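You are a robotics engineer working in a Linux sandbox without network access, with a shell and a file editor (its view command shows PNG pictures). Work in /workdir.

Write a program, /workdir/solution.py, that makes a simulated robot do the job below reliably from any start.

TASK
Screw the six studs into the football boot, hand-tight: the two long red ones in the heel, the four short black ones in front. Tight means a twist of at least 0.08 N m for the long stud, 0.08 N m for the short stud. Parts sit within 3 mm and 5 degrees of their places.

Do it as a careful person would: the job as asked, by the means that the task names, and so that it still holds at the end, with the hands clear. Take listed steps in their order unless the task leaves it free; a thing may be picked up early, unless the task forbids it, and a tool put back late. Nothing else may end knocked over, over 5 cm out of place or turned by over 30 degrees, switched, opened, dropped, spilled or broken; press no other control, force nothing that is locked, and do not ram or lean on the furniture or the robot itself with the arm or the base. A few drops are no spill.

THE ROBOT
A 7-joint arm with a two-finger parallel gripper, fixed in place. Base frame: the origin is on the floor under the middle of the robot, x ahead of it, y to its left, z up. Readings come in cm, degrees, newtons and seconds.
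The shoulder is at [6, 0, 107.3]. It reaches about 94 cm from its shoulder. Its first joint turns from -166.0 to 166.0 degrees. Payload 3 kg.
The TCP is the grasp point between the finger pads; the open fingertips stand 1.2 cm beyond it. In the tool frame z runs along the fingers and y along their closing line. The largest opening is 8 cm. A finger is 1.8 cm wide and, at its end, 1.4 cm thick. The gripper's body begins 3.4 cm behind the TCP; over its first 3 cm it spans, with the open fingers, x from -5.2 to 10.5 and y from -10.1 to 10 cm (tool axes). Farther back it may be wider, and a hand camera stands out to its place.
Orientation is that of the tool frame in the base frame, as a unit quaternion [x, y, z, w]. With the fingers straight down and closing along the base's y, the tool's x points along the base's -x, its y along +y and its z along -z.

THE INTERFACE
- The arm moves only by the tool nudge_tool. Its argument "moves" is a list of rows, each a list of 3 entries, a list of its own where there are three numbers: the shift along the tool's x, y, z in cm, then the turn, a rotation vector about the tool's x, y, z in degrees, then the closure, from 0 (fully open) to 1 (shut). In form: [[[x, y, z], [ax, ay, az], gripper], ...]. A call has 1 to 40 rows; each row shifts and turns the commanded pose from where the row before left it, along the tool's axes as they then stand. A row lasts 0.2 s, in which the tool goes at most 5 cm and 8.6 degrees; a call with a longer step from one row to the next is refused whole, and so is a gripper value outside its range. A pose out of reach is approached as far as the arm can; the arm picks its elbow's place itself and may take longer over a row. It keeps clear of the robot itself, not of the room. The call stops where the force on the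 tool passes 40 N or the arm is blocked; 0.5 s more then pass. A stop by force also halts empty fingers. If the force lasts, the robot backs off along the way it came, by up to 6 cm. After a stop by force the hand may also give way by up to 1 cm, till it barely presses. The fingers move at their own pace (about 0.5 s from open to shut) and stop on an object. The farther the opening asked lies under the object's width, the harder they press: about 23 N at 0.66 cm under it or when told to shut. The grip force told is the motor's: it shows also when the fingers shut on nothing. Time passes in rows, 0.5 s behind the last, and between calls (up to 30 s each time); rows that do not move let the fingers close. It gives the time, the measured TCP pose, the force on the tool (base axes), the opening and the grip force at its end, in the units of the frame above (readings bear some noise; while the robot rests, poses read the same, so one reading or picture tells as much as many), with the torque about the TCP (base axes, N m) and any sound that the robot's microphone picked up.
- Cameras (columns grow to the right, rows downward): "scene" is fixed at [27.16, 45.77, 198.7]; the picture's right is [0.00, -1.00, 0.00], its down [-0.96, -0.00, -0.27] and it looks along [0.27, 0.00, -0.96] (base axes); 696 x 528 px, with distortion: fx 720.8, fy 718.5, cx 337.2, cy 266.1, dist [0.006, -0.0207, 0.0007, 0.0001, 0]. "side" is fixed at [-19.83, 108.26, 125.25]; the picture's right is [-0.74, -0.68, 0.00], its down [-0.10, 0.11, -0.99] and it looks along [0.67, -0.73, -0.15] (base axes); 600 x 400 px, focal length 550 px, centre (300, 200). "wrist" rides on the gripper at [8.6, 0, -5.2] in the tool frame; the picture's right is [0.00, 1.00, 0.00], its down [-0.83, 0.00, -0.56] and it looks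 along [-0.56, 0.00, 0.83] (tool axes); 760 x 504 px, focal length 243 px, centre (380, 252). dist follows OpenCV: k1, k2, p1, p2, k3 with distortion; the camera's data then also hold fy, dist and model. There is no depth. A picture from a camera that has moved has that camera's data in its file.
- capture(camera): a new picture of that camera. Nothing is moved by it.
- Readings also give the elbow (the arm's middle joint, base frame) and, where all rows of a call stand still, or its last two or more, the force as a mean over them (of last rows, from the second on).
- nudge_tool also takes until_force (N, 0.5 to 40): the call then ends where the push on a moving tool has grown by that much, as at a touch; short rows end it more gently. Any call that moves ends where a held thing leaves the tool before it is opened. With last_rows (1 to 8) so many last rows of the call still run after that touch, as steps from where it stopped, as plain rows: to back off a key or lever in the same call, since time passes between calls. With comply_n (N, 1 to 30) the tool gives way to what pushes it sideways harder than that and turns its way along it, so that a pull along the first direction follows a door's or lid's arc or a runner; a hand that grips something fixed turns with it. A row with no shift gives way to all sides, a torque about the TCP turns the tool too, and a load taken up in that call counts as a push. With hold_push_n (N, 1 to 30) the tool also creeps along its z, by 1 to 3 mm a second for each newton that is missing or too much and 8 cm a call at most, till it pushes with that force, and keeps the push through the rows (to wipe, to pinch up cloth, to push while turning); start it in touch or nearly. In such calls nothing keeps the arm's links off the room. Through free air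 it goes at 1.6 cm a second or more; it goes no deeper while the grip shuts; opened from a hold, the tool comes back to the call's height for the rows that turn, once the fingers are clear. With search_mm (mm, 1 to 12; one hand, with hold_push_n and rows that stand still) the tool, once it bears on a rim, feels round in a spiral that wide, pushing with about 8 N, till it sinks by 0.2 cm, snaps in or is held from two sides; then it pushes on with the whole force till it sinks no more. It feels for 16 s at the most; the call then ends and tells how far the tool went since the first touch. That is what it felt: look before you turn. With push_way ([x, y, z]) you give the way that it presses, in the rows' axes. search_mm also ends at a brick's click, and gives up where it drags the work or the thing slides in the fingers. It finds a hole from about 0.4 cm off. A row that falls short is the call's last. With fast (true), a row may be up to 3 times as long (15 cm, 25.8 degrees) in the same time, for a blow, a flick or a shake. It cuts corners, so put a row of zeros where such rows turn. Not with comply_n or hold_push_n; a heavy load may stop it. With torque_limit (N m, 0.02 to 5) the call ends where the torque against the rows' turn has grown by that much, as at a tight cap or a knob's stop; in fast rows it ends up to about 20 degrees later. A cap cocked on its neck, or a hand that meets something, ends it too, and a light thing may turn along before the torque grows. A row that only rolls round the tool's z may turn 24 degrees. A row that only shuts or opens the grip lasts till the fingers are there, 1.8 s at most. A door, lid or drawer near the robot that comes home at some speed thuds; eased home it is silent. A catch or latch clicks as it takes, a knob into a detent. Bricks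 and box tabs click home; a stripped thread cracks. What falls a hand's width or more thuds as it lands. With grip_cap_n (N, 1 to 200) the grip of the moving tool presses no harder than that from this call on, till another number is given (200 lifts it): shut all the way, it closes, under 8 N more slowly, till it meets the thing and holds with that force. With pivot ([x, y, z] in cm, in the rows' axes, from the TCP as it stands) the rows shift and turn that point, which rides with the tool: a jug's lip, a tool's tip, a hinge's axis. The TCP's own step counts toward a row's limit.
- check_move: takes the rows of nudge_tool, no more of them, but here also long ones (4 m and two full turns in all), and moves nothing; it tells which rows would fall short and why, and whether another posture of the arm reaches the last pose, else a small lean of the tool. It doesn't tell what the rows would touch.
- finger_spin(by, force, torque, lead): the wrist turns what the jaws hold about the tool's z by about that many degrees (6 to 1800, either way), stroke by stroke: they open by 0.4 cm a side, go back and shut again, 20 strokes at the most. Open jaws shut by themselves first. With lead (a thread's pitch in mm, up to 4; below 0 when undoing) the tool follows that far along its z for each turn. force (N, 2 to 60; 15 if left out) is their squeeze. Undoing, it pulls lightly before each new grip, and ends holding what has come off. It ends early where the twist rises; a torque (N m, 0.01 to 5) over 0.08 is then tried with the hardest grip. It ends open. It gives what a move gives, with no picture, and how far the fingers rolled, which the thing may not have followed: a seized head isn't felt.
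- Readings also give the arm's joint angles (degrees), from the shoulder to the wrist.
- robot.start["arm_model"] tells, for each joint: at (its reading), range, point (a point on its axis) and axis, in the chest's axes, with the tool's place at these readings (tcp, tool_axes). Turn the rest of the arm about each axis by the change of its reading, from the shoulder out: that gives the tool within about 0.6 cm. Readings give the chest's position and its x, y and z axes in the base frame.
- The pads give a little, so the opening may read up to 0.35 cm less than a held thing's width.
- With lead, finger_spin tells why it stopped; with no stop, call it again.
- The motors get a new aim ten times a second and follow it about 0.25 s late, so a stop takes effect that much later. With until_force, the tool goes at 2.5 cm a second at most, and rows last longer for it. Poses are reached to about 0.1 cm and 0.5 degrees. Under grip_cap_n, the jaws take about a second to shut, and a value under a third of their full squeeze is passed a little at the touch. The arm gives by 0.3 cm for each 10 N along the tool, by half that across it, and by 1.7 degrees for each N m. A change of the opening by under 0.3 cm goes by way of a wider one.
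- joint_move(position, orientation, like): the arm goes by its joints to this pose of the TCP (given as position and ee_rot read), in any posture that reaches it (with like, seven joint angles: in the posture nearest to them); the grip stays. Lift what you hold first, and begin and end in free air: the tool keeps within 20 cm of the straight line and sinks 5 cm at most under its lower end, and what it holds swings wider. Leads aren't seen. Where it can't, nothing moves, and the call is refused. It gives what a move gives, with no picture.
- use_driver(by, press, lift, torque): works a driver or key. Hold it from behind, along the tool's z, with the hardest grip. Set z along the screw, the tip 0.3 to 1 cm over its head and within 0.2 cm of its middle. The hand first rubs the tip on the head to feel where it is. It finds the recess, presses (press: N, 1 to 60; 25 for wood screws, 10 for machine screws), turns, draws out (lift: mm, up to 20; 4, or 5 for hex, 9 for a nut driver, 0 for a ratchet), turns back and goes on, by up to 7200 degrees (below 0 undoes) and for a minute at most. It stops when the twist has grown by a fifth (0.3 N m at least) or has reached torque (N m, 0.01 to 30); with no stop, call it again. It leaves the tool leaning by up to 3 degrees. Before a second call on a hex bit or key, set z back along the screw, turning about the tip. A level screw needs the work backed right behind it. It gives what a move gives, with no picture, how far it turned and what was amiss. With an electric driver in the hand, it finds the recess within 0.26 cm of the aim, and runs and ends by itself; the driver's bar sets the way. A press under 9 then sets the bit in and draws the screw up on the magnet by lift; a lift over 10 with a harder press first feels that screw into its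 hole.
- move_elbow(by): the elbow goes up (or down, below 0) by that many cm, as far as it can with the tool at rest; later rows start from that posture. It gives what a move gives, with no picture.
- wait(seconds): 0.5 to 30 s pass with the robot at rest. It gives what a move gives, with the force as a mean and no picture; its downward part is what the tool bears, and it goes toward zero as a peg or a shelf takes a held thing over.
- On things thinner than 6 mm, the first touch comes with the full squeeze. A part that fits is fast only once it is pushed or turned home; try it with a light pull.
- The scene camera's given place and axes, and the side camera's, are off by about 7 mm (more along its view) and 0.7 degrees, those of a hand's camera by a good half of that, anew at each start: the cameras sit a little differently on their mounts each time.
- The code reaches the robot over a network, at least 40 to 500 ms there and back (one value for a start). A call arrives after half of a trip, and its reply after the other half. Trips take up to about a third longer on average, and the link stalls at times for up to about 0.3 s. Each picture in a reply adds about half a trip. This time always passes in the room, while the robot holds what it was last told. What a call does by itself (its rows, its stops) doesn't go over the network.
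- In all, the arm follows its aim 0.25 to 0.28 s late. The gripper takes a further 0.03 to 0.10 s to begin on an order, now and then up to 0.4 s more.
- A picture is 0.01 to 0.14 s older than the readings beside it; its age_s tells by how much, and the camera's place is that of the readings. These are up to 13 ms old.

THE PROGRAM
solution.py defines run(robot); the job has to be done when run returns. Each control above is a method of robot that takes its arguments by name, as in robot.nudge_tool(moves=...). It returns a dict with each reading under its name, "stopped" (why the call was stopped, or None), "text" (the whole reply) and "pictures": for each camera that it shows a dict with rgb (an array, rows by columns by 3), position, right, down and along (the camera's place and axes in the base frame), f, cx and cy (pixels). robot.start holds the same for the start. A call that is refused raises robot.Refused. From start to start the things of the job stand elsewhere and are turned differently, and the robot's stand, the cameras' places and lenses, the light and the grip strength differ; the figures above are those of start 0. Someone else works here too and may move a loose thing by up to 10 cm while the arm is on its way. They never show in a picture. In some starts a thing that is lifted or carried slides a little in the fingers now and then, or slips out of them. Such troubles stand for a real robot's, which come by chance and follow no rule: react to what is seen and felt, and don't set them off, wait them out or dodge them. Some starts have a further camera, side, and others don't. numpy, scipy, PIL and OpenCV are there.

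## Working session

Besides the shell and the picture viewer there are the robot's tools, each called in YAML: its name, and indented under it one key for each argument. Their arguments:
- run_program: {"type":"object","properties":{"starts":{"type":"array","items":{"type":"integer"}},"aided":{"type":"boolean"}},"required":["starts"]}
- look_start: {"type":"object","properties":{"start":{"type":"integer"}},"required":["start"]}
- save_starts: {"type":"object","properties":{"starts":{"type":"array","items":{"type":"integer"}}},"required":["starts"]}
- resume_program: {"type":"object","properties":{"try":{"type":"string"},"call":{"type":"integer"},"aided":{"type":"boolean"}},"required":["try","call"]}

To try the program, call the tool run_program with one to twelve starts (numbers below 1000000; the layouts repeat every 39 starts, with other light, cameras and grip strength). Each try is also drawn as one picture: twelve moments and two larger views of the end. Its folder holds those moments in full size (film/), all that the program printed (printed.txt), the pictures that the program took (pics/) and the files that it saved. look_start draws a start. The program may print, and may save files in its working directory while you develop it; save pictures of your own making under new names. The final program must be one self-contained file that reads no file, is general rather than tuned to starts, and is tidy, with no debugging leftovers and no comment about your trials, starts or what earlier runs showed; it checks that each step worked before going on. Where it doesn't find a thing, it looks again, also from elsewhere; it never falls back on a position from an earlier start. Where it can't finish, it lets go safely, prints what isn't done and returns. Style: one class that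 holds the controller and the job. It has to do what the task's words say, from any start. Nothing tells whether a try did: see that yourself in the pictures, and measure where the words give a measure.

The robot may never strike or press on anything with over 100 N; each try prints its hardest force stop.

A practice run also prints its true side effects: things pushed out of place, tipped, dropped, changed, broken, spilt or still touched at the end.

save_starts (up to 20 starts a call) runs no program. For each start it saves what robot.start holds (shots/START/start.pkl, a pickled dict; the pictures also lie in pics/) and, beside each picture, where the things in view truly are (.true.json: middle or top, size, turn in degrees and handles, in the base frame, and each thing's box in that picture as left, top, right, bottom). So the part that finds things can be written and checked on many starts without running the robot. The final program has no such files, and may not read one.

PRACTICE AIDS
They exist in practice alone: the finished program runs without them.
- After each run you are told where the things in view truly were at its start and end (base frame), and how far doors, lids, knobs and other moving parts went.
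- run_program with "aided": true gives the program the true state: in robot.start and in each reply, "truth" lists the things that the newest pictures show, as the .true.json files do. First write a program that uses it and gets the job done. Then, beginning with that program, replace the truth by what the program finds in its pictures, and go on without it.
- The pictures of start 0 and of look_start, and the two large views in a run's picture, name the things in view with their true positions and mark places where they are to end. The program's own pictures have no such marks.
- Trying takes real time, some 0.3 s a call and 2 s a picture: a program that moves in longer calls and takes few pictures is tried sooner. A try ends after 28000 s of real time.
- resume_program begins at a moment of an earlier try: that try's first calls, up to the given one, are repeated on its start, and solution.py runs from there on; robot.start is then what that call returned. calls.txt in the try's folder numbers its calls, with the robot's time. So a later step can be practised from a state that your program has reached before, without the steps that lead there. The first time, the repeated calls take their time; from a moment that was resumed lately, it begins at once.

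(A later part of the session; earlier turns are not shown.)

```bash
cd /workdir; sed -n 1,420p src/main.py
```

```text
"""Screws six studs hand-tight into the sole of a football boot.

The hand camera measures the sockets, the studs' rack and the loose studs. Each stud is taken
by its hexagon (a fallen one is first propped up), felt into its socket, and turned in stroke
by stroke until the wrist feels it tight and the camera sees it down on the sole.

Lengths are in cm, angles in degrees and places in the robot's base frame. A pose is a place
and a turn (a 3 x 3 matrix of axes). The hand's attitude is given by yaw (the heading of its
camera side) and tilt (about the closing line; above 0 the camera side is raised).
"""
import itertools
from types import SimpleNamespace as Record

import cv2
import numpy as np
from scipy.optimize import least_squares
from scipy.spatial.transform import Rotation

UP = np.array([0.0, 0.0, 1.0])
STILL = [0.0, 0.0, 0.0]


def size(v):
    return np.linalg.norm(v, axis=-1)


def unit(v):
    return v / np.maximum(size(v), 1e-9)[..., None]


def heading(angle):
    a = np.radians(angle)
    return np.stack([np.cos(a), np.sin(a), np.zeros_like(a)], -1)


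def bearing(v):
    return np.degrees(np.arctan2(v[..., 1], v[..., 0]))


def angle_of(cosine):
    return np.degrees(np.arccos(np.clip(cosine, -1, 1)))


def wrap(angle):
    return (angle + 180) % 360 - 180


def ramp(x, zero, one):
    return np.clip((x - zero) / (one - zero), 0, 1)


def rotation(vector):
    return Rotation.from_rotvec(vector, degrees=True).as_matrix()


def turn_between(a, b):
    """The rotation vector from axes a to axes b, in a's own frame."""
    return Rotation.from_matrix(np.swapaxes(a, -1, -2) @ b).as_rotvec(degrees=True)


def attitude(yaw, tilt):
    angles = np.stack(np.broadcast_arrays(yaw, 180.0, tilt), -1)
    return Rotation.from_euler("ZXY", angles, degrees=True).as_matrix()


def straight(place, turn, to_place, to_turn, count):
    """Evenly spaced poses from one pose to another."""
    part = np.linspace(0, 1, count)[:, None]
    return place + part * (to_place - place), turn @ rotation(part * turn_between(turn, to_turn))


def combinations(*values):
    return [a.ravel().astype(float) for a in np.meshgrid(*values, indexing="ij")]


def circle(radius, z, count=18):
    return radius * heading(np.arange(count) * 360 / count) + z * UP


class StudFitter:
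    """Finds the boot and the studs, sets fallen studs up, and screws each one in."""

    # The boot, from the middle of its heel sockets: x toward the toe, y away from the robot.
    SOCKETS = np.array([[0, -2.27], [0, 2.27], [12.36, -2.85], [12.36, 2.94],
                        [18.14, -2.94], [18.14, 2.43]])
    SOCKET_NAMES = ["near heel", "far heel", "near middle", "far middle", "near toe", "far toe"]
    HEEL = (0, 1)
    SOLE_HEIGHT = 10.78
    BOOT_PARTS = [(4.0, 0.0, 8.3, 4.25, 4.0, SOLE_HEIGHT),     # x, y, half length, half width,
                  (15.5, -0.1, 7.6, 4.95, 4.4, SOLE_HEIGHT),   # corner radius, height
                  (9.45, -0.1, 13.9, 5.35, 0.1, 1.0)]
    RACK = (14.5, 1.8, 1.6)         # half length, half width, height
    LEAFLET_SLOPE, LEAFLET_HEIGHT = 0.5, 27.0

    # A stud, from the underside of its flange (the seat): z toward the tip.
    SHANK, FLANGE, FLANGE_RADIUS, CAP = 0.5, 0.18, 0.975, 0.35
    BODY_TOP = {True: 1.53, False: 1.02}    # long, short
    PITCH = 0.1
    PROPPED_TILT = 34.5             # a stud also rests on its shank and its flange's rim

    CAMERA = np.array([8.6, 0, -5.2])
    PAD_MIDDLE, PAD_HALF = 0.35, (0.9, 0.85)
    PAD_OVER_SEAT = 0.38            # pads on the hexagon stay this far from the seat
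    GRIP_FORCE = 20.0               # N
    TIGHT_TORQUE = 0.16             # N m: twice what is asked, as the reading is noisy
    STROKE_OPENING = 2.9
    ON_FLANGE = 1.88                # a wider grip is on the flange, not on the hexagon
    APPROACH = 3.5

    # The way round the scene camera's mast, from the shoulder: first off it (x, y), then
    # through poses (azimuth, radius, height, yaw).
    OFF_MAST = (-37, 42)
    DETOUR = [(142, 52, 22, -130), (165, 42, 31, -100), (180, 26, 36, -100),
              (190, 10, 39, -100), (30, 12, 39, -100), (30, 30, 33, -100)]

    # The map of the counter lies in the boot's frame; scales are in pixels per cm.
    MAP_CORNER, MAP_SIZE, MAP_SCALE = (-32.0, -24.0), (360, 240), 5.0
    CROP, CROP_SCALE, SUBPIXELS = 52, 12.0, 3

    def __init__(self, robot):
        self.robot = robot
        self.troubles = RuntimeError, ValueError, cv2.error, robot.Refused
        self.reading = robot.start
        self.width = min(robot.start["opening"], 8.0)   # the opening asked for
        model, chest = robot.start["arm_model"], np.array(robot.start["chest axes"])
        points = np.array(robot.start["chest position"]) + np.array(model["point"]) @ chest
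        self.arm = Record(at=np.array(model["at"]), range=np.array(model["range"]),
                          points=points, axes=unit(np.array(model["axis"]) @ chest),
                          place=self.place, turn=self.turn)
        self.shoulder = points[0]
        self.mount = np.zeros(6)    # correction of the hand camera's place and axes
        self.origin = self.yaw = self.sockets = None
        self.leaflet = self.front = self.rack = self.worktop = self.free_counter = None
        self.studs = []             # the loose studs
        self.held = None            # the stud in the fingers, with its pose in the tool's frame
        self.standing = {}          # the studs in sockets: their height and a flat's heading
        self.done = set()
        self.attempts = []          # attempts at loose studs that have not succeeded
        self.lifts = self.rack_shifts = 0
        self.troubled = False

    # ------------------------------------------------------------------ readings and moves

    @property
    def place(self):
        return np.array(self.reading["position"], float)

    @property
    def turn(self):
        return Rotation.from_quat(self.reading["ee_rot"]).as_matrix()

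    def nudge(self, rows, **guards):
        """Runs rows of (shift, turn); tells whether one of the guards ended them."""
        moves = [[np.asarray(shift, float).tolist(), np.asarray(turn, float).tolist(),
                  1 - self.width / 8] for shift, turn in rows]
        for i in range(0, len(moves), 40):
            self.reading = self.robot.nudge_tool(moves=moves[i:i + 40],
                                                 grip_cap_n=self.GRIP_FORCE, **guards)
            if self.held and self.reading["opening"] < 0.9:
                self.held = None
                raise RuntimeError("the stud slipped out of the fingers")
            stopped = self.reading["stopped"]
            if not stopped:
                continue
            if "asked" in stopped or ("until_force" in guards and "force" in stopped):
                return True
            raise RuntimeError(stopped)
        return False

    def follow(self, places, turns, **guards):
        """Goes through poses, one row to each."""
        places, turns = np.vstack([self.place, places]), np.concatenate([[self.turn], turns])
        shifts = np.einsum("nij,ni->nj", turns[:-1], np.diff(places, axis=0))
        return self.nudge(zip(shifts, turn_between(turns[:-1], turns[1:])), **guards)

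    def glide(self, place, turn=None, step=2.0, **guards):
        """Goes in a straight line."""
        turn = self.turn if turn is None else turn
        rows = max(size(place - self.place) / step, size(turn_between(self.turn, turn)) / 8)
        places, turns = straight(self.place, self.turn, place, turn, int(rows) + 2)
        return self.follow(places[1:], turns[1:], **guards)

    def settle(self, place, turn, within=0.1):
        """Makes up for what a move has missed."""
        for _ in range(3):
            if size(place - self.place) < within and size(turn_between(self.turn, turn)) < 0.7:
                break
            self.glide(place, turn)

    def set_fingers(self, width):
        self.width = width
        if width:
            self.held = None
        self.nudge([(STILL, STILL)])
        return self.reading["opening"]

    def way_over(self, place, turn, height):
        """Poses that rise straight to a height, cross by the joints and come straight down,
        with their least clearance and how much that falls short."""
        ends = np.maximum([self.place, place], (-np.inf, -np.inf, height))
        joints = np.linspace(*self.postures(ends, np.array([self.turn, turn]))[0], 60)
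        points, _, places, turns = self.chain(joints)
        places, turns = map(np.concatenate, zip(
            straight(self.place, self.turn, places[0], turns[0], 40), (places, turns),
            straight(places[-1], turns[-1], place, turn, 40)))
        room = self.hand_room(places, turns, self.reading["opening"]).min(0)
        room[40:-40] = np.minimum(room[40:-40], self.arm_room(points))
        shortfall = max(0, min(1.2, room[0], room[-1]) - 0.15 - room.min())
        return Record(places=places, turns=turns, room=room.min(), shortfall=shortfall)

    def lowest_way(self, place, turn):
        best = Record(shortfall=np.inf)
        for height in (-20, -4, 4, 5.5, 7, 11, 16):
            way = self.way_over(place, turn, self.origin[2] + height)
            if not way.shortfall:
                return way
            if way.shortfall < best.shortfall - 0.05:
                best = way
        if best.room < -0.5:
            raise RuntimeError("there is no clear way to the next pose")
        return best

    def travel(self, place, turn):
        """Goes to a pose in free air, by the lowest way that clears everything."""
        for _ in range(2):
            if abs(self.reading["joint angles"][2]) > 25:
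                self.reading = self.robot.move_elbow(by=40)
            way = self.lowest_way(place, turn)
            shifts = np.diff(way.places, axis=0)
            twists = turn_between(way.turns[:-1], way.turns[1:])
            rows = np.r_[0, np.cumsum(np.maximum(size(shifts) / 3.8, size(twists) / 7.5) + 1e-6)]
            marks = np.linspace(0, rows[-1], int(rows[-1]) + 2)[1:]
            index = np.interp(marks, rows, np.arange(len(rows)))
            before = np.minimum(index.astype(int), len(rows) - 2)
            part = (index - before)[:, None]
            self.follow(way.places[before] + part * shifts[before],
                        way.turns[before] @ rotation(part * twists[before]))
            if size(place - self.place) < 1.5:
                return
        raise RuntimeError("the arm fell short of its aim")

    def swing_to(self, place, turn):
        """A move by the joints into the elbow-up posture; tells whether it got there."""
        try:
            self.reading = self.robot.joint_move(
                position=place.tolist(), orientation=Rotation.from_matrix(turn).as_quat().tolist(),
                like=self.postures(place[None], turn[None])[0][0].tolist())
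        except self.robot.Refused:
            return False
        return size(place - self.place) < 3

    def in_reach(self, place, turn):
        """Whether the hand can go straight to a pose without the arm meeting the robot."""
        row = [((place - self.place) @ self.turn).tolist(), turn_between(self.turn, turn).tolist(),
               1 - self.width / 8]
        return "fall short" not in self.robot.check_move(moves=[row])["text"]

    def come_forward(self):
        """Brings the hand in front of the shoulder. An arm that is hooked behind the scene
        camera's mast is slowly drawn back off it, and led round it."""
        poses = [(self.shoulder + radius * heading(azimuth) + height * UP, attitude(yaw, 0))
                 for azimuth, radius, height, yaw in self.DETOUR]
        if not self.in_reach(*poses[-1]):
            self.glide(np.r_[self.shoulder[:2] + self.OFF_MAST, self.place[2]], step=0.3)
            for pose in poses[:-1]:
                self.glide(*pose)
        self.glide(*poses[-1])

    def leave_start(self, place, turn):
        """Goes to the first pose: by the joints, else straight, else from further forward."""
        for _ in range(4):
            try:
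                if self.swing_to(place, turn):
                    return
                if self.in_reach(place, turn):
                    self.travel(place, turn)
                    return
                self.come_forward()
            except RuntimeError as trouble:
                print("On the way to the boot:", trouble)
        self.travel(place, turn)

    # ------------------------------------------------------------------ reach and clearance

    def chain(self, joints):
        """Joint points, joint axes and tool poses for rows of joint angles."""
        turn, shift = np.tile(np.eye(3), (len(joints), 1, 1)), np.zeros((len(joints), 3))
        points, axes = [], []
        for j in range(7):
            points.append(turn @ self.arm.points[j] + shift)
            axes.append(turn @ self.arm.axes[j])
            step = rotation(axes[j] * (joints[:, j:j + 1] - self.arm.at[j]))
            turn = step @ turn
            shift = points[j] + np.einsum("nij,nj->ni", step, shift - points[j])
        return (np.stack(points, 1), np.stack(axes, 1),
                turn @ self.arm.place + shift, turn @ self.arm.turn)

    def postures(self, places, turns):
        """Elbow-up joint angles for poses, and whether they reach them well within limits."""
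        joints = np.tile([0.0, 25, 0, 85, 0, 70, 0], (len(places), 1))
        joints[:, 0] = bearing(places - self.shoulder)
        joints[:, 6] = joints[:, 0] + 90 - bearing(turns[:, :, 1])
        low, high = self.arm.range[:6, 0] + 12, self.arm.range[:6, 1] - 12
        low[2:], high[2] = (0, 44, low[4], -15), 0
        for _ in range(20):
            points, axes, place, turn = self.chain(joints)
            miss = np.hstack([places - place, 15 * np.cross(turn, turns, axis=1).sum(2)])
            effect = np.concatenate([np.cross(axes, place[:, None] - points), 30 * axes], 2)
            effect[:, 2] = 0
            normal = effect @ effect.transpose(0, 2, 1) + 2 * np.eye(7)
            step = np.linalg.solve(normal, effect @ miss[..., None])[..., 0]
            joints += np.clip(np.degrees(step), -20, 20)
            joints[:, :6] = np.clip(joints[:, :6], low, high)
        middle = self.arm.range[6].mean()
        joints[:, 6] = middle + wrap(joints[:, 6] - middle)
        in_range = abs(joints[:, 6] - middle) < self.arm.range[6, 1] - middle - 14
        return joints, in_range & (size(miss) < 0.1)

    def on_boot(self, x, y, z=0.0):
        x, y, z = (np.asarray(v, float)[..., None] for v in (x, y, z))
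        return self.origin + x * heading(self.yaw) + y * heading(self.yaw + 90) + z * UP

    @property
    def counter(self):
        return self.origin[2] - self.SOLE_HEIGHT

    def boot_solids(self):
        return [(self.on_boot(x, y, height - self.SOLE_HEIGHT), self.yaw, length, width, radius)
                for x, y, length, width, radius, height in self.BOOT_PARTS]

    def solids(self, without=None):
        """Upright rounded blocks: middle of the top, yaw, half length, half width, radius.
        What lies behind the map counts as solid too."""
        behind_map = self.on_boot(0, 54, self.LEAFLET_HEIGHT - self.SOLE_HEIGHT)
        solids = self.boot_solids() + [(behind_map, self.yaw, 100, 30, 0.1)]
        solids += [self.rack] if self.rack else []
        solids += [(stud.middle + 1.1 * UP, 0, 1.15, 1.15, 1.15)
                   for stud in self.studs if stud is not without]
        solids += [(self.sockets[k] + (self.BODY_TOP[k in self.HEEL] + self.CAP) * UP, 0, 1, 1, 1)
                   for k in self.standing]
        return solids

    def gap(self, points, without=None):
        """The distance of points from the counter, the leaflet and all solids."""
        x, y, z = np.moveaxis(points, -1, 0).astype(np.float32)
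        height = z - self.counter
        (ex, ey, _), (nx, ny, _) = self.front
        gap = np.clip((x - ex) * nx + (y - ey) * ny, height, height + 3)
        (ex, ey, _), (nx, ny, _) = self.leaflet
        face = (ex - x) * nx + (ey - y) * ny + self.LEAFLET_SLOPE * height
        face /= np.hypot(1, self.LEAFLET_SLOPE)
        beside = (x - ex) * ny - (y - ey) * nx
        gap = np.minimum(gap, np.maximum(np.maximum(face, beside), height - self.LEAFLET_HEIGHT))
        for top, yaw, length, width, radius in self.solids(without):
            (cx, cy, cz), (c, s, _) = top.tolist(), heading(float(yaw)).tolist()
            along = np.maximum(abs((x - cx) * c + (y - cy) * s) - (length - radius), 0)
            across = np.maximum(abs((y - cy) * c - (x - cx) * s) - (width - radius), 0)
            side, over = np.sqrt(along ** 2 + across ** 2) - radius, z - cz
            gap = np.minimum(gap, np.sqrt(np.maximum(side, 0) ** 2 + np.maximum(over, 0) ** 2)
                             + np.minimum(np.maximum(side, over), 0))
        return gap

    def hand_room(self, places, turns, opening, without=None):
        """The clearance of the fingers with their load, and of the rest of the hand.
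        Both are modelled as balls in the tool's frame."""
        def balls(xs, ys, zs, radius):
            x, y, z = combinations(xs, ys, zs)
            return np.c_[x, y, z, np.full(len(x), radius)]

        def room(parts):
            parts = np.vstack(parts)
            middles = places[:, None] + parts[:, :3] @ turns.transpose(0, 2, 1)
            return (self.gap(middles, without) - parts[:, 3]).min(1)

        inner, both, edges = opening / 2, np.array([[-1], [1]]), (-0.9, 0, 0.9)
        fingers = [balls(edges, both * (inner + np.array([0, 0.7, 1.4])), (1.2, 0.4), 0.1),
                   balls(edges, both * (inner + np.array([0.2, 1.5])), [-0.5], 0.2),
                   balls((-1, 1), both * (inner + np.array([0.6, 2.1])), (-1.5, -2.6), 0.3)]
        if self.held:
            fingers.append([np.r_[self.held.middle, 1.0]])
        body = [balls((-2.2, 0, 2.2), np.linspace(-10.1, 10.1, 13), [-3.4], 0.5),
                balls((-2.2, 2.2), np.linspace(-10.1, 10.1, 9), (-7, -10.5), 0.5),
                balls((-5.2, -3.7), (-1.8, 0, 1.8), (-4.4, -6.2, -8), 0.5)]
        wrist = [balls([0], (0, -4.6), (-13, -16), 5.0), balls([0], [0], (-19, -23), 5.4)]
        camera = [balls([x], (-1.4, 0, 1.4), [z], 0.7)
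                  for x, z in ((9.3, -4.8), (10.6, -6.6), (8.7, -8), (7.1, -6.1), (5, -8.5))]
        return np.array([room(fingers), room(body + wrist + camera)])

    def arm_room(self, points):
        """The forearm's clearance."""
        part = np.linspace(0, 1, 5)[:, None]
        return self.gap((1 - part) * points[:, 3:4] + part * points[:, 4:5]).min(1) - 7.5

    def rate(self, places, turns, opening, without=None, approach=None, risk=0.0):
        """Costs of poses for tight room, an awkward arm and a long way; infinite if impossible.
        approach leads from each pose to where it is approached from. With risk, a pose may
        use up that much of the margin around the hand, and may have a straight wrist."""
        fingers, rest = self.hand_room(places, turns, opening, without)
        cost = 0.7 * ramp(fingers, 0.25, 0) + 1.5 * ramp(rest, 1.5, 0) + 8 * ramp(rest, 0, -0.4)
        cost = np.where((fingers > 0) & (rest > -risk), cost, np.inf)
        for there in [places] if approach is None else [places, places + approach]:
            ok = np.flatnonzero(np.isfinite(cost))
            if not len(ok):
                break
            joints, reached = self.postures(there[ok], turns[ok])
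            elbow, wrist = joints[:, 3], joints[:, 5]
            reached &= (self.arm_room(self.chain(joints)[0]) > 0) & ((wrist > 18) | (risk > 0))
            for step in [] if there is places else [there, (there + places) / 2]:
                fingers, rest = self.hand_room(step[ok], turns[ok], opening, without)
                reached &= (fingers > 0) & (rest > -risk)
            awkward = 0.4 * ramp(elbow, 65, 44) + 0.5 * ramp(wrist, 40, 18) + 2 * ramp(wrist, 18, 8)
            way = abs(joints - self.reading["joint angles"])[:, 3:].max(1)
            cost[ok] += np.where(reached, awkward + way / 600, np.inf)
        return cost

    # ------------------------------------------------------------------ pictures

    def make_view(self, picture):
        """A picture without distortion, with maps of its colours."""
        lens = np.array([[picture["f"], 0, picture["cx"] - 0.5],
```

```bash
cd /workdir; sed -n 420,800p src/main.py
```

```text
        lens = np.array([[picture["f"], 0, picture["cx"] - 0.5],
                         [0, picture.get("fy", picture["f"]), picture["cy"] - 0.5], [0, 0, 1]])
        rgb = np.ascontiguousarray(picture["rgb"])
        if picture.get("dist") is not None:
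            rgb = cv2.undistort(rgb, lens, np.asarray(picture["dist"], float))
        rgb = rgb.astype(np.float32)
        logs = np.log(cv2.GaussianBlur(rgb, (0, 0), 0.6) + 6)
        view = Record(rgb=rgb, lens=lens, redness=logs[..., 0] - logs[..., 1],
                      blueness=logs[..., 2] - logs[..., 1],
                      told_eye=np.array(picture["position"], float),
                      told_axes=np.array([picture[k] for k in ("right", "down", "along")], float),
                      place=self.place, turn=self.turn, opening=self.reading["opening"])
        return self.aim_view(view, np.zeros(6))

    @staticmethod
    def aim_view(view, mount):
        """Sets the camera's pose from the one told and a correction."""
        view.eye = view.told_eye + mount[:3] @ view.told_axes
        view.axes = rotation(mount[3:]).T @ view.told_axes
        view.matrix = view.lens @ view.axes
        return view

    def capture(self, camera):
        return self.make_view(self.robot.capture(camera=camera)["pictures"][camera])

    def look(self):
        return self.aim_view(self.capture("wrist"), self.mount)

    @staticmethod
    def project(view, points):
        pixels = (points - view.eye) @ view.matrix.T
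        return pixels[..., :2] / np.maximum(pixels[..., 2:], 1e-2)

    @staticmethod
    def on_level(view, pixels, z):
        """The places at height z that are seen at these pixels."""
        rays = np.c_[pixels, np.ones(len(pixels))] @ np.linalg.inv(view.matrix).T
        return view.eye + rays * (z - view.eye[2]) / np.minimum(rays[:, 2:], -1e-3)

    def blank_out(self, mask, view, points):
        pixels = np.clip(self.project(view, points), -5000, 5000)
        cv2.fillConvexPoly(mask, cv2.convexHull(np.rint(pixels).astype(np.int32)), 0)

    def past_hand(self, view):
        """The pixels of a hand camera's view that the hand does not cover."""
        mask = np.ones(view.redness.shape, np.float32)
        inner = view.opening / 2 - 0.06
        pad = np.column_stack(combinations((-1, 1), (inner, inner + 1.6), (-0.6, 1.3)))
        root = np.column_stack(combinations((-1.2, 1.2), (inner, inner + 2.9), [-3.4]))
        for side in (-1, 1):
            finger = np.vstack([pad, root]) * (1, side, 1)
            self.blank_out(mask, view, view.place + finger @ view.turn.T)
        mask[int(self.project(view, view.place + view.turn @ (2.4, 0, -3.0))[1]):] = 0
        return mask

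    def view_pose(self, x, y, z, yaw, tilt, distance):
        """The possible pose nearest to the wished one from which the camera sees a place in
        the boot's frame; yaw 0 is from the robot's side."""
        dyaw, dtilt, scale, side = combinations(np.arange(-60, 61, 15), np.arange(-30, 31, 10),
                                                (0.8, 1, 1.25), (0, 0.3))
        turns = attitude(self.yaw - 90 + yaw + dyaw, tilt + dtilt)
        sight = unit(np.c_[-0.56 + side, 0 * side, 0.83 + 0 * side]) * distance * scale[:, None]
        places = self.on_boot(x, y, z) - np.einsum("nij,nj->ni", turns, sight + self.CAMERA)
        cost = (self.rate(places, turns, self.width) + abs(dyaw) / 25 + abs(dtilt) / 12
                + 4 * abs(scale - 1) + 2 * side)
        if np.isinf(cost.min()):
            raise RuntimeError("there is no pose to look from")
        return places[cost.argmin()], turns[cost.argmin()]

    def look_at(self, wishes):
        """The views that can be had for a list of wishes as view_pose takes them."""
        views = []
        for wish in wishes:
            try:
                self.travel(*self.view_pose(*wish))
                views.append(self.look())
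            except RuntimeError as trouble:
                print("A view is left out:", trouble)
        return views

    # ------------------------------------------------------------------ the boot

    def rings(self, view, z):
        """Middles and radii of the round gaps in green areas, taken to lie at height z."""
        green = ((view.redness < -0.18) & (view.blueness < -0.1)).astype(np.uint8)
        contours, tree = cv2.findContours(green, cv2.RETR_CCOMP, cv2.CHAIN_APPROX_NONE)
        found = []
        for contour, links in zip(contours, tree[0] if contours else []):
            area, hull = cv2.contourArea(contour), cv2.contourArea(cv2.convexHull(contour))
            if links[3] >= 0 and 15 < area < 4000 and area > 0.8 * hull:
                edge = self.on_level(view, contour[:, 0], z)[:, :2]
                m = cv2.moments((100 * (edge - edge[0])).astype(np.float32))
                if m["m00"]:
                    found.append([*(edge[0] + np.array([m["m10"], m["m01"]]) / m["m00"] / 100),
                                  np.sqrt(m["m00"] / np.pi) / 100])
        return np.reshape(found, (-1, 3))

    def match_boot(self, view):
        """Finds the pattern of sockets; its size in the picture tells the sole's height.
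        Until they are mapped, the leaflet counts as close and the counter as wide."""
        rings = self.rings(view, view.eye[2] - 1)
        spots, pattern = (rings[:, :2] - view.eye[:2]) @ (1, 1j), self.SOCKETS @ (1, 1j)
        best = 0
        for (i, j), (a, b) in itertools.product(itertools.permutations(range(len(spots)), 2),
                                                ((0, 5), (1, 4), (0, 3), (1, 2))):
            scale = (spots[j] - spots[i]) / (pattern[b] - pattern[a])
            if not all(0.6 * abs(scale) < rings[k, 2] < 1.1 * abs(scale) for k in (i, j)):
                continue
            miss = abs((spots[i] + scale * (pattern - pattern[a]))[:, None] - spots) / abs(scale)
            hit = miss.min(1) < 0.4
            if hit.sum() < 5:
                continue
            terms, seen = np.c_[pattern[hit], np.ones(hit.sum())], spots[miss.argmin(1)[hit]]
            scale, shift = np.linalg.lstsq(terms, seen, rcond=None)[0]
            score = hit.sum() - abs(terms @ (scale, shift) - seen).mean() / abs(scale)
            if score > best:
                best = score
                self.origin = view.eye + np.array([shift.real, shift.imag, -1]) / abs(scale)
                self.yaw = np.angle(scale, deg=True)
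                self.sockets = self.on_boot(*self.SOCKETS.T)
                self.leaflet = self.on_boot(100, 5.5), heading(self.yaw + 90)
                self.front = self.on_boot(0, -100), heading(self.yaw - 90)
        return best > 0

    def find_boot(self):
        """Looks for the boot in the first pictures, then with the hand in other places."""
        cameras, pictures = ("scene", "wrist"), self.robot.start["pictures"]
        if any(self.match_boot(self.make_view(pictures[name])) for name in cameras):
            return
        above = self.shoulder + (self.place[2] - self.shoulder[2]) * UP
        toward = bearing(np.array(pictures["scene"]["along"]))
        for azimuth in np.clip(toward + np.array([-50, 0, 50, 25, -25]), -100, 100):
            if not self.swing_to(above + 42 * heading(azimuth), attitude(azimuth + 180, 0)):
                self.come_forward()
            if any(self.match_boot(self.capture(name)) for name in cameras):
                return
        raise RuntimeError("the boot was not found")

    def calibrate(self, views):
        """Fits the hand camera's mount and the sockets' places to the rings in all views."""
        seen = []
        for view in views:
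            clear = self.past_hand(view)
            for x, y, radius in self.rings(view, self.origin[2]):
                ring = np.array([x, y, self.origin[2]])
                miss = size(self.sockets - ring)
                rim = np.rint(self.project(view, ring + circle(1.0, 0))).astype(int)
                rim = np.clip(rim, 0, np.array(clear.shape[::-1]) - 1)
                if miss.min() < 2 and 0.6 < radius < 1 and clear[rim[:, 1], rim[:, 0]].all():
                    seen.append((view, miss.argmin(), self.project(view, ring)))
        if min(sum(k == socket for _, k, _ in seen) for socket in range(6)) < 3:
            return False

        def unpack(x):
            return x[:6], np.c_[x[7:].reshape(6, 2), np.full(6, x[6])]

        def misses(x):
            mount, sockets = unpack(x)
            for view in views:
                self.aim_view(view, mount)
            pixels = [self.project(view, sockets[k]) - pixel for view, k, pixel in seen]
            return np.r_[np.ravel(pixels) / 0.2, mount / 0.6]

        x = least_squares(misses, np.r_[self.mount, self.origin[2], self.sockets[:, :2].ravel()],
                          x_scale="jac", loss="soft_l1", f_scale=2).x
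        self.mount, self.sockets = unpack(x)
        self.origin = self.sockets[:2].mean(0)
        self.yaw = bearing(self.sockets[2:4].mean(0) - self.origin)
        return np.median(abs(misses(x))) < 2

    def measure_boot(self):
        """Looks at the boot from many sides; returns the views."""
        self.leave_start(*self.view_pose(9, -3, 0, 0, 0, 35))
        views = []
        for wish in ((9, -3, 0, 0, 0, 26), (9, -3, 0, 0, 15, 30), (9, -3, 0, 30, 0, 30)):
            views += self.look_at([wish])
            if views and self.match_boot(views[-1]):
                break
        for wishes in ([(6, 0, 0, -90, 10, 20), (6, 0, 0, -45, -20, 19), (9, 0, 0, 0, 22, 17),
                        (12, 0, 0, 45, -20, 19), (12, 0, 0, 90, 10, 20)],
                       [(9, 0, 0, 60, 15, 25), (9, 0, 0, 0, -20, 22), (9, 0, 0, -60, 15, 25)]):
            views += self.look_at(wishes)
            if self.calibrate(views):
                return views
        raise RuntimeError("the sockets could not be measured")

    # ------------------------------------------------------------------ the counter

    def look_around(self, thorough=False):
        """Views of the sole and the counter around the boot; thorough ones also from elsewhere."""
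        wishes = [(27, -6, -10, 20, 12, 27), (9, -9, -10, 0, 15, 27),
                  (-11, -5, -10, -20, 12, 27), (9, 0, -3, 0, 30, 24)]
        if thorough:
            wishes += [(-8, 4, -10, -80, 10, 28), (9, 5, -10, 0, 35, 36), (27, 4, -10, 80, 10, 28)]
        return self.look_at(wishes)

    def map_point(self, column, row, height=0.0):
        return self.on_boot(self.MAP_CORNER[0] + column / self.MAP_SCALE,
                            self.MAP_CORNER[1] + row / self.MAP_SCALE, height - self.SOLE_HEIGHT)

    def inner_distance(self, area):
        """How far inside an area of the map each place lies."""
        inside = np.pad(area, 1).astype(np.uint8)
        return cv2.distanceTransform(inside, cv2.DIST_L2, 3)[1:-1, 1:-1] / self.MAP_SCALE

    @staticmethod
    def colour_layers(view):
        """Red, grey, dark grey, wood, the wood's brightness against its surroundings, and one."""
        light = view.rgb.mean(2) + 6
        red = ramp(view.redness, 0.5, 0.8)
        grey = ramp(view.blueness, -0.27, -0.13) * (1 - red) * ramp(view.redness, -0.3, -0.15)
        wood = (1 - grey) * (1 - red) * ramp(view.redness, 0, 0.12)
        usual = cv2.blur(wood * light + 0.1, (91, 91)) / cv2.blur(wood + 1e-3, (91, 91))
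        contrast = wood * np.clip(np.log(light / usual), -0.25, 0.25)
        return np.dstack([red, grey, grey * ramp(light / usual, 0.95, 0.65), wood, contrast,
                          np.ones_like(red)]).astype(np.float32)

    def past_boot(self, view):
        """The pixels of a view that the boot and its stand do not cover."""
        mask = np.ones(view.redness.shape, np.float32)
        for top, yaw, length, width, radius in self.boot_solids():
            x, y = combinations((radius - length, length - radius),
                                (radius - width, width - radius))
            corners = top + x[:, None] * heading(yaw) + y[:, None] * heading(yaw + 90)
            rim = (corners[:, None] + circle(radius + 0.15, 0)).reshape(-1, 3)
            self.blank_out(mask, view, np.vstack([rim, rim - (top[2] - self.counter) * UP]))
        return mask

    def top_view(self, views, pictures, height):
        """The sum of the views' pictures, laid on the map at a height over the counter."""
        corner = self.map_point(0, 0, height)
        steps = self.map_point(1, 0, height) - corner, self.map_point(0, 1, height) - corner
        warps = [view.matrix @ np.column_stack([*steps, corner - view.eye]) for view in views]
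        flags = cv2.INTER_LINEAR | cv2.WARP_INVERSE_MAP
        return sum(cv2.warpPerspective(picture, warp, self.MAP_SIZE, flags=flags)
                   for picture, warp in zip(pictures, warps))

    def survey(self, views):
        """Maps the leaflet, the rack, the free counter and the loose studs."""
        if len(views) < 2:
            raise RuntimeError("the counter could not be looked at")
        whole = [self.colour_layers(view) * self.past_hand(view)[..., None] for view in views]
        low = [layers * self.past_boot(view)[..., None] for view, layers in zip(views, whole)]
        ground = self.top_view(views, low, 0)
        wood = ground[..., 3] > 0.6 * ground[..., 5] + 0.1
        if self.worktop is None:
            self.find_borders(wood, ~wood & (ground[..., 5] > 0.5))
        self.find_rack(self.top_view(views, low, self.RACK[2]))
        self.free_counter = self.inner_distance(wood)
        levels = {height: self.top_view(views, low, height) for height in (0.9, 1.4, 1.9, 2.4)}
        levels[self.SOLE_HEIGHT + 1] = self.top_view(views, whole, self.SOLE_HEIGHT + 1)
        self.find_studs(levels)

    def border(self, covered, x_from, x_to, y, way):
        """A point and the normal of the line where the wood ends, seen from y along way (+-1)."""
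        scale, (x0, y0) = self.MAP_SCALE, self.MAP_CORNER
        first = int((y - y0) * scale)
        columns = np.arange(int((x_from - x0) * scale), int((x_to - x0) * scale))
        solid = cv2.erode(covered[first::way, columns].astype(np.uint8),
                          np.ones((int(3 * scale), 1)), anchor=(0, 0))
        solid[-1] = 1
        rows, half = first + way * solid.argmax(0), len(columns) // 2
        slope = np.clip(np.median(rows[-half:] - rows[:half]) / (len(columns) - half), -0.4, 0.4)
        return (self.map_point(0, np.percentile(rows - slope * columns, 30)),
                way * heading(self.yaw + 90 + np.degrees(np.arctan(slope))))

    def find_borders(self, wood, covered):
        """The counter's outline and front edge, and the right end of the leaflet's foot."""
        patches = cv2.morphologyEx(wood.astype(np.uint8), cv2.MORPH_OPEN, np.ones((11, 11)))
        if not patches.any():
            raise RuntimeError("the counter was not found")
        outline = cv2.convexHull(cv2.findNonZero(patches))
        self.worktop = cv2.fillConvexPoly(np.zeros(wood.shape, np.float32), outline, 1)
        self.front = self.border(covered, -20, 30, -13, -1)
        foot, back = self.border(covered, -21, -6, -3, 1)
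        line, end = foot + np.arange(0, 130, 0.5)[:, None] * np.cross(back, UP), 0
        for depth in (5, 10):
            offsets = (line + depth * back - self.map_point(0, 0)) * self.MAP_SCALE
            column, row = (heading(self.yaw + np.array([0, 90])) @ offsets.T).astype(np.float32)
            bare = cv2.remap(wood.astype(np.float32), column[None], row[None], cv2.INTER_NEAREST)
            runs = np.r_[np.convolve(bare[0], np.ones(8), "valid") > 7.5, True]
            end = max(end, runs.argmax() + 4)
        self.leaflet = line[end], back

    def find_rack(self, layers):
        """The rack is a bar of wood that is lighter than the wood around it."""
        contrast = layers[..., 4] / np.maximum(layers[..., 5], 1)
        length, width, height = self.RACK
        reach = int((length + 2) * self.MAP_SCALE)
        y, x = np.mgrid[-reach:reach + 1, -reach:reach + 1] / self.MAP_SCALE
        best = -np.inf
        for angle in np.arange(-40, 40.1, 1.0):
            c, s, _ = heading(angle)
            outside = np.maximum(abs(x * c + y * s) - length, abs(y * c - x * s) - width)
            edges = ((abs(outside) < 0.8) * -np.sign(outside)).astype(np.float32)
            score = cv2.filter2D(contrast, -1, edges, borderType=cv2.BORDER_CONSTANT)
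            _, peak, _, (column, row) = cv2.minMaxLoc(score)
            if peak > best:
                best, top = peak, self.map_point(column, row, height)
                self.rack = top, self.yaw + angle, length + 0.1, width + 0.05, 0.1

    def stud_scores(self, layers):
        """How much each place of a top view looks like a long stud, and like a short one."""
        distance = np.hypot(*np.mgrid[-10:11, -10:11]) / self.MAP_SCALE
        zones = distance < 0.7, distance < 1.0, (distance > 1.4) & (distance < 2.0)
        sums = [cv2.filter2D(layers, -1, (zone / zone.sum()).astype(np.float32)) for zone in zones]
        core, whole, around = (total / np.maximum(total[..., 5:], 0.2) for total in sums)
        seen = ramp(sums[0][..., 5], 0.6, 1.6) * self.worktop
        grey = core[..., 1]
        stripe = np.max([np.minimum(np.roll(grey, step, (0, 1)), np.roll(grey, -step, (0, 1)))
                         for step in np.array([[0, 10], [7, 7], [10, 0], [7, -7]])], 0)
        grey_spot = grey - np.maximum(0.8 * around[..., 1], stripe) - whole[..., 0]
        return {True: (whole[..., 0] * 1.3 - around[..., 0]) * seen,
                False: grey_spot * ramp(whole[..., 2], 0.05, 0.25) * seen}

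    def find_studs(self, levels):
        """A stud is a spot of its colour that all views put at the same place."""
        spots = []
        for height, layers in levels.items():
            for long, score in self.stud_scores(layers).items():
                peaks = (score > 0.42) & (score >= cv2.dilate(score, np.ones((9, 9))))
                spots += [Record(middle=self.map_point(column, row, height), long=long,
                                 score=score[row, column]) for row, column in np.argwhere(peaks)]
        self.studs, found = [], []
        fitted = [Record(middle=self.sockets[k], long=k in self.HEEL) for k in self.standing]
        for spot in sorted(spots, key=lambda spot: -spot.score):
            borne = spot.middle[2] < self.origin[2] or self.gap(spot.middle - 1.5 * UP) < 0
            apart = all(size((spot.middle - other.middle)[:2])
                        > (3.0 if spot.long == other.long and spot.score < 0.7 else 1.6)
                        for other in fitted + found)
            if borne and apart and self.gap(spot.middle) > 0.2:
                found.append(spot)
        self.studs = found

    # ------------------------------------------------------------------ the pose of a stud

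    def stud_points(self, long):
        """Rings of points on the shank, the flange, the hexagon and the cap."""
        top = self.BODY_TOP[long]
        return np.vstack([circle(0.28, -self.SHANK), circle(0.28, 0),
                          circle(self.FLANGE_RADIUS, 0), circle(self.FLANGE_RADIUS, self.FLANGE),
                          circle(0.915, self.FLANGE, 6), circle(0.915, top, 6), circle(0.53, top),
                          circle(0.53, top + 0.27), circle(0.35, top + self.CAP)])

    def stud_middle(self, long):
        return UP * (self.BODY_TOP[long] + 0.15) / 2

    @staticmethod
    def fill_in(image, known, sigma):
        """The image as its known pixels around each place suggest it."""
        known = known.astype(np.float32) + 1e-5
        return (cv2.GaussianBlur(image * known[..., None], (0, 0), sigma)
                / cv2.GaussianBlur(known, (0, 0), sigma)[..., None])

    def close_up(self, view, middle):
        """The view as a camera turned toward middle would have it, at a fixed scale."""
        along, centre = unit(middle - view.eye), (self.CROP - 1) / 2
        right = unit(np.cross(view.axes[1], along))
        focal = self.CROP_SCALE * size(middle - view.eye)
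        matrix = (np.array([[focal, 0, centre], [0, focal, centre], [0, 0, 1]])
                  @ np.array([right, np.cross(along, right), along]))
        zoom = focal / view.lens[0, 0]
        layers = np.dstack([view.rgb, view.redness, view.blueness, self.past_hand(view)])
        if zoom < 0.8:
            layers = cv2.GaussianBlur(layers, (0, 0), 0.4 / zoom)
        layers = cv2.warpPerspective(layers, matrix @ np.linalg.inv(view.matrix), (self.CROP,) * 2)
        radius = np.hypot(*(np.mgrid[:self.CROP, :self.CROP] - centre)) / self.CROP_SCALE
        crop = Record(eye=view.eye, matrix=matrix, radius=radius, blur=max(0.7, 0.75 * zoom),
                      clear=(layers[..., 5:] > 0.9).astype(np.float32))
        self.sort_colours(crop, layers[..., :3], layers[..., 3], layers[..., 4])
        return crop

    def sort_colours(self, crop, rgb, redness, blueness):
        """Gives a close-up its levelled picture and its kinds of colour (not wood, red, metal),
        and leaves pale background out of it."""
        rim = (crop.clear[..., 0] > 0) & (crop.radius > 1.65)
        if rim.sum() < 50:
            raise RuntimeError("the stud is out of sight")
        light = rgb.mean(2) + 1
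        usual = np.percentile(light[rim], 60)
        red = ramp(redness, 0.5, 0.85)
```

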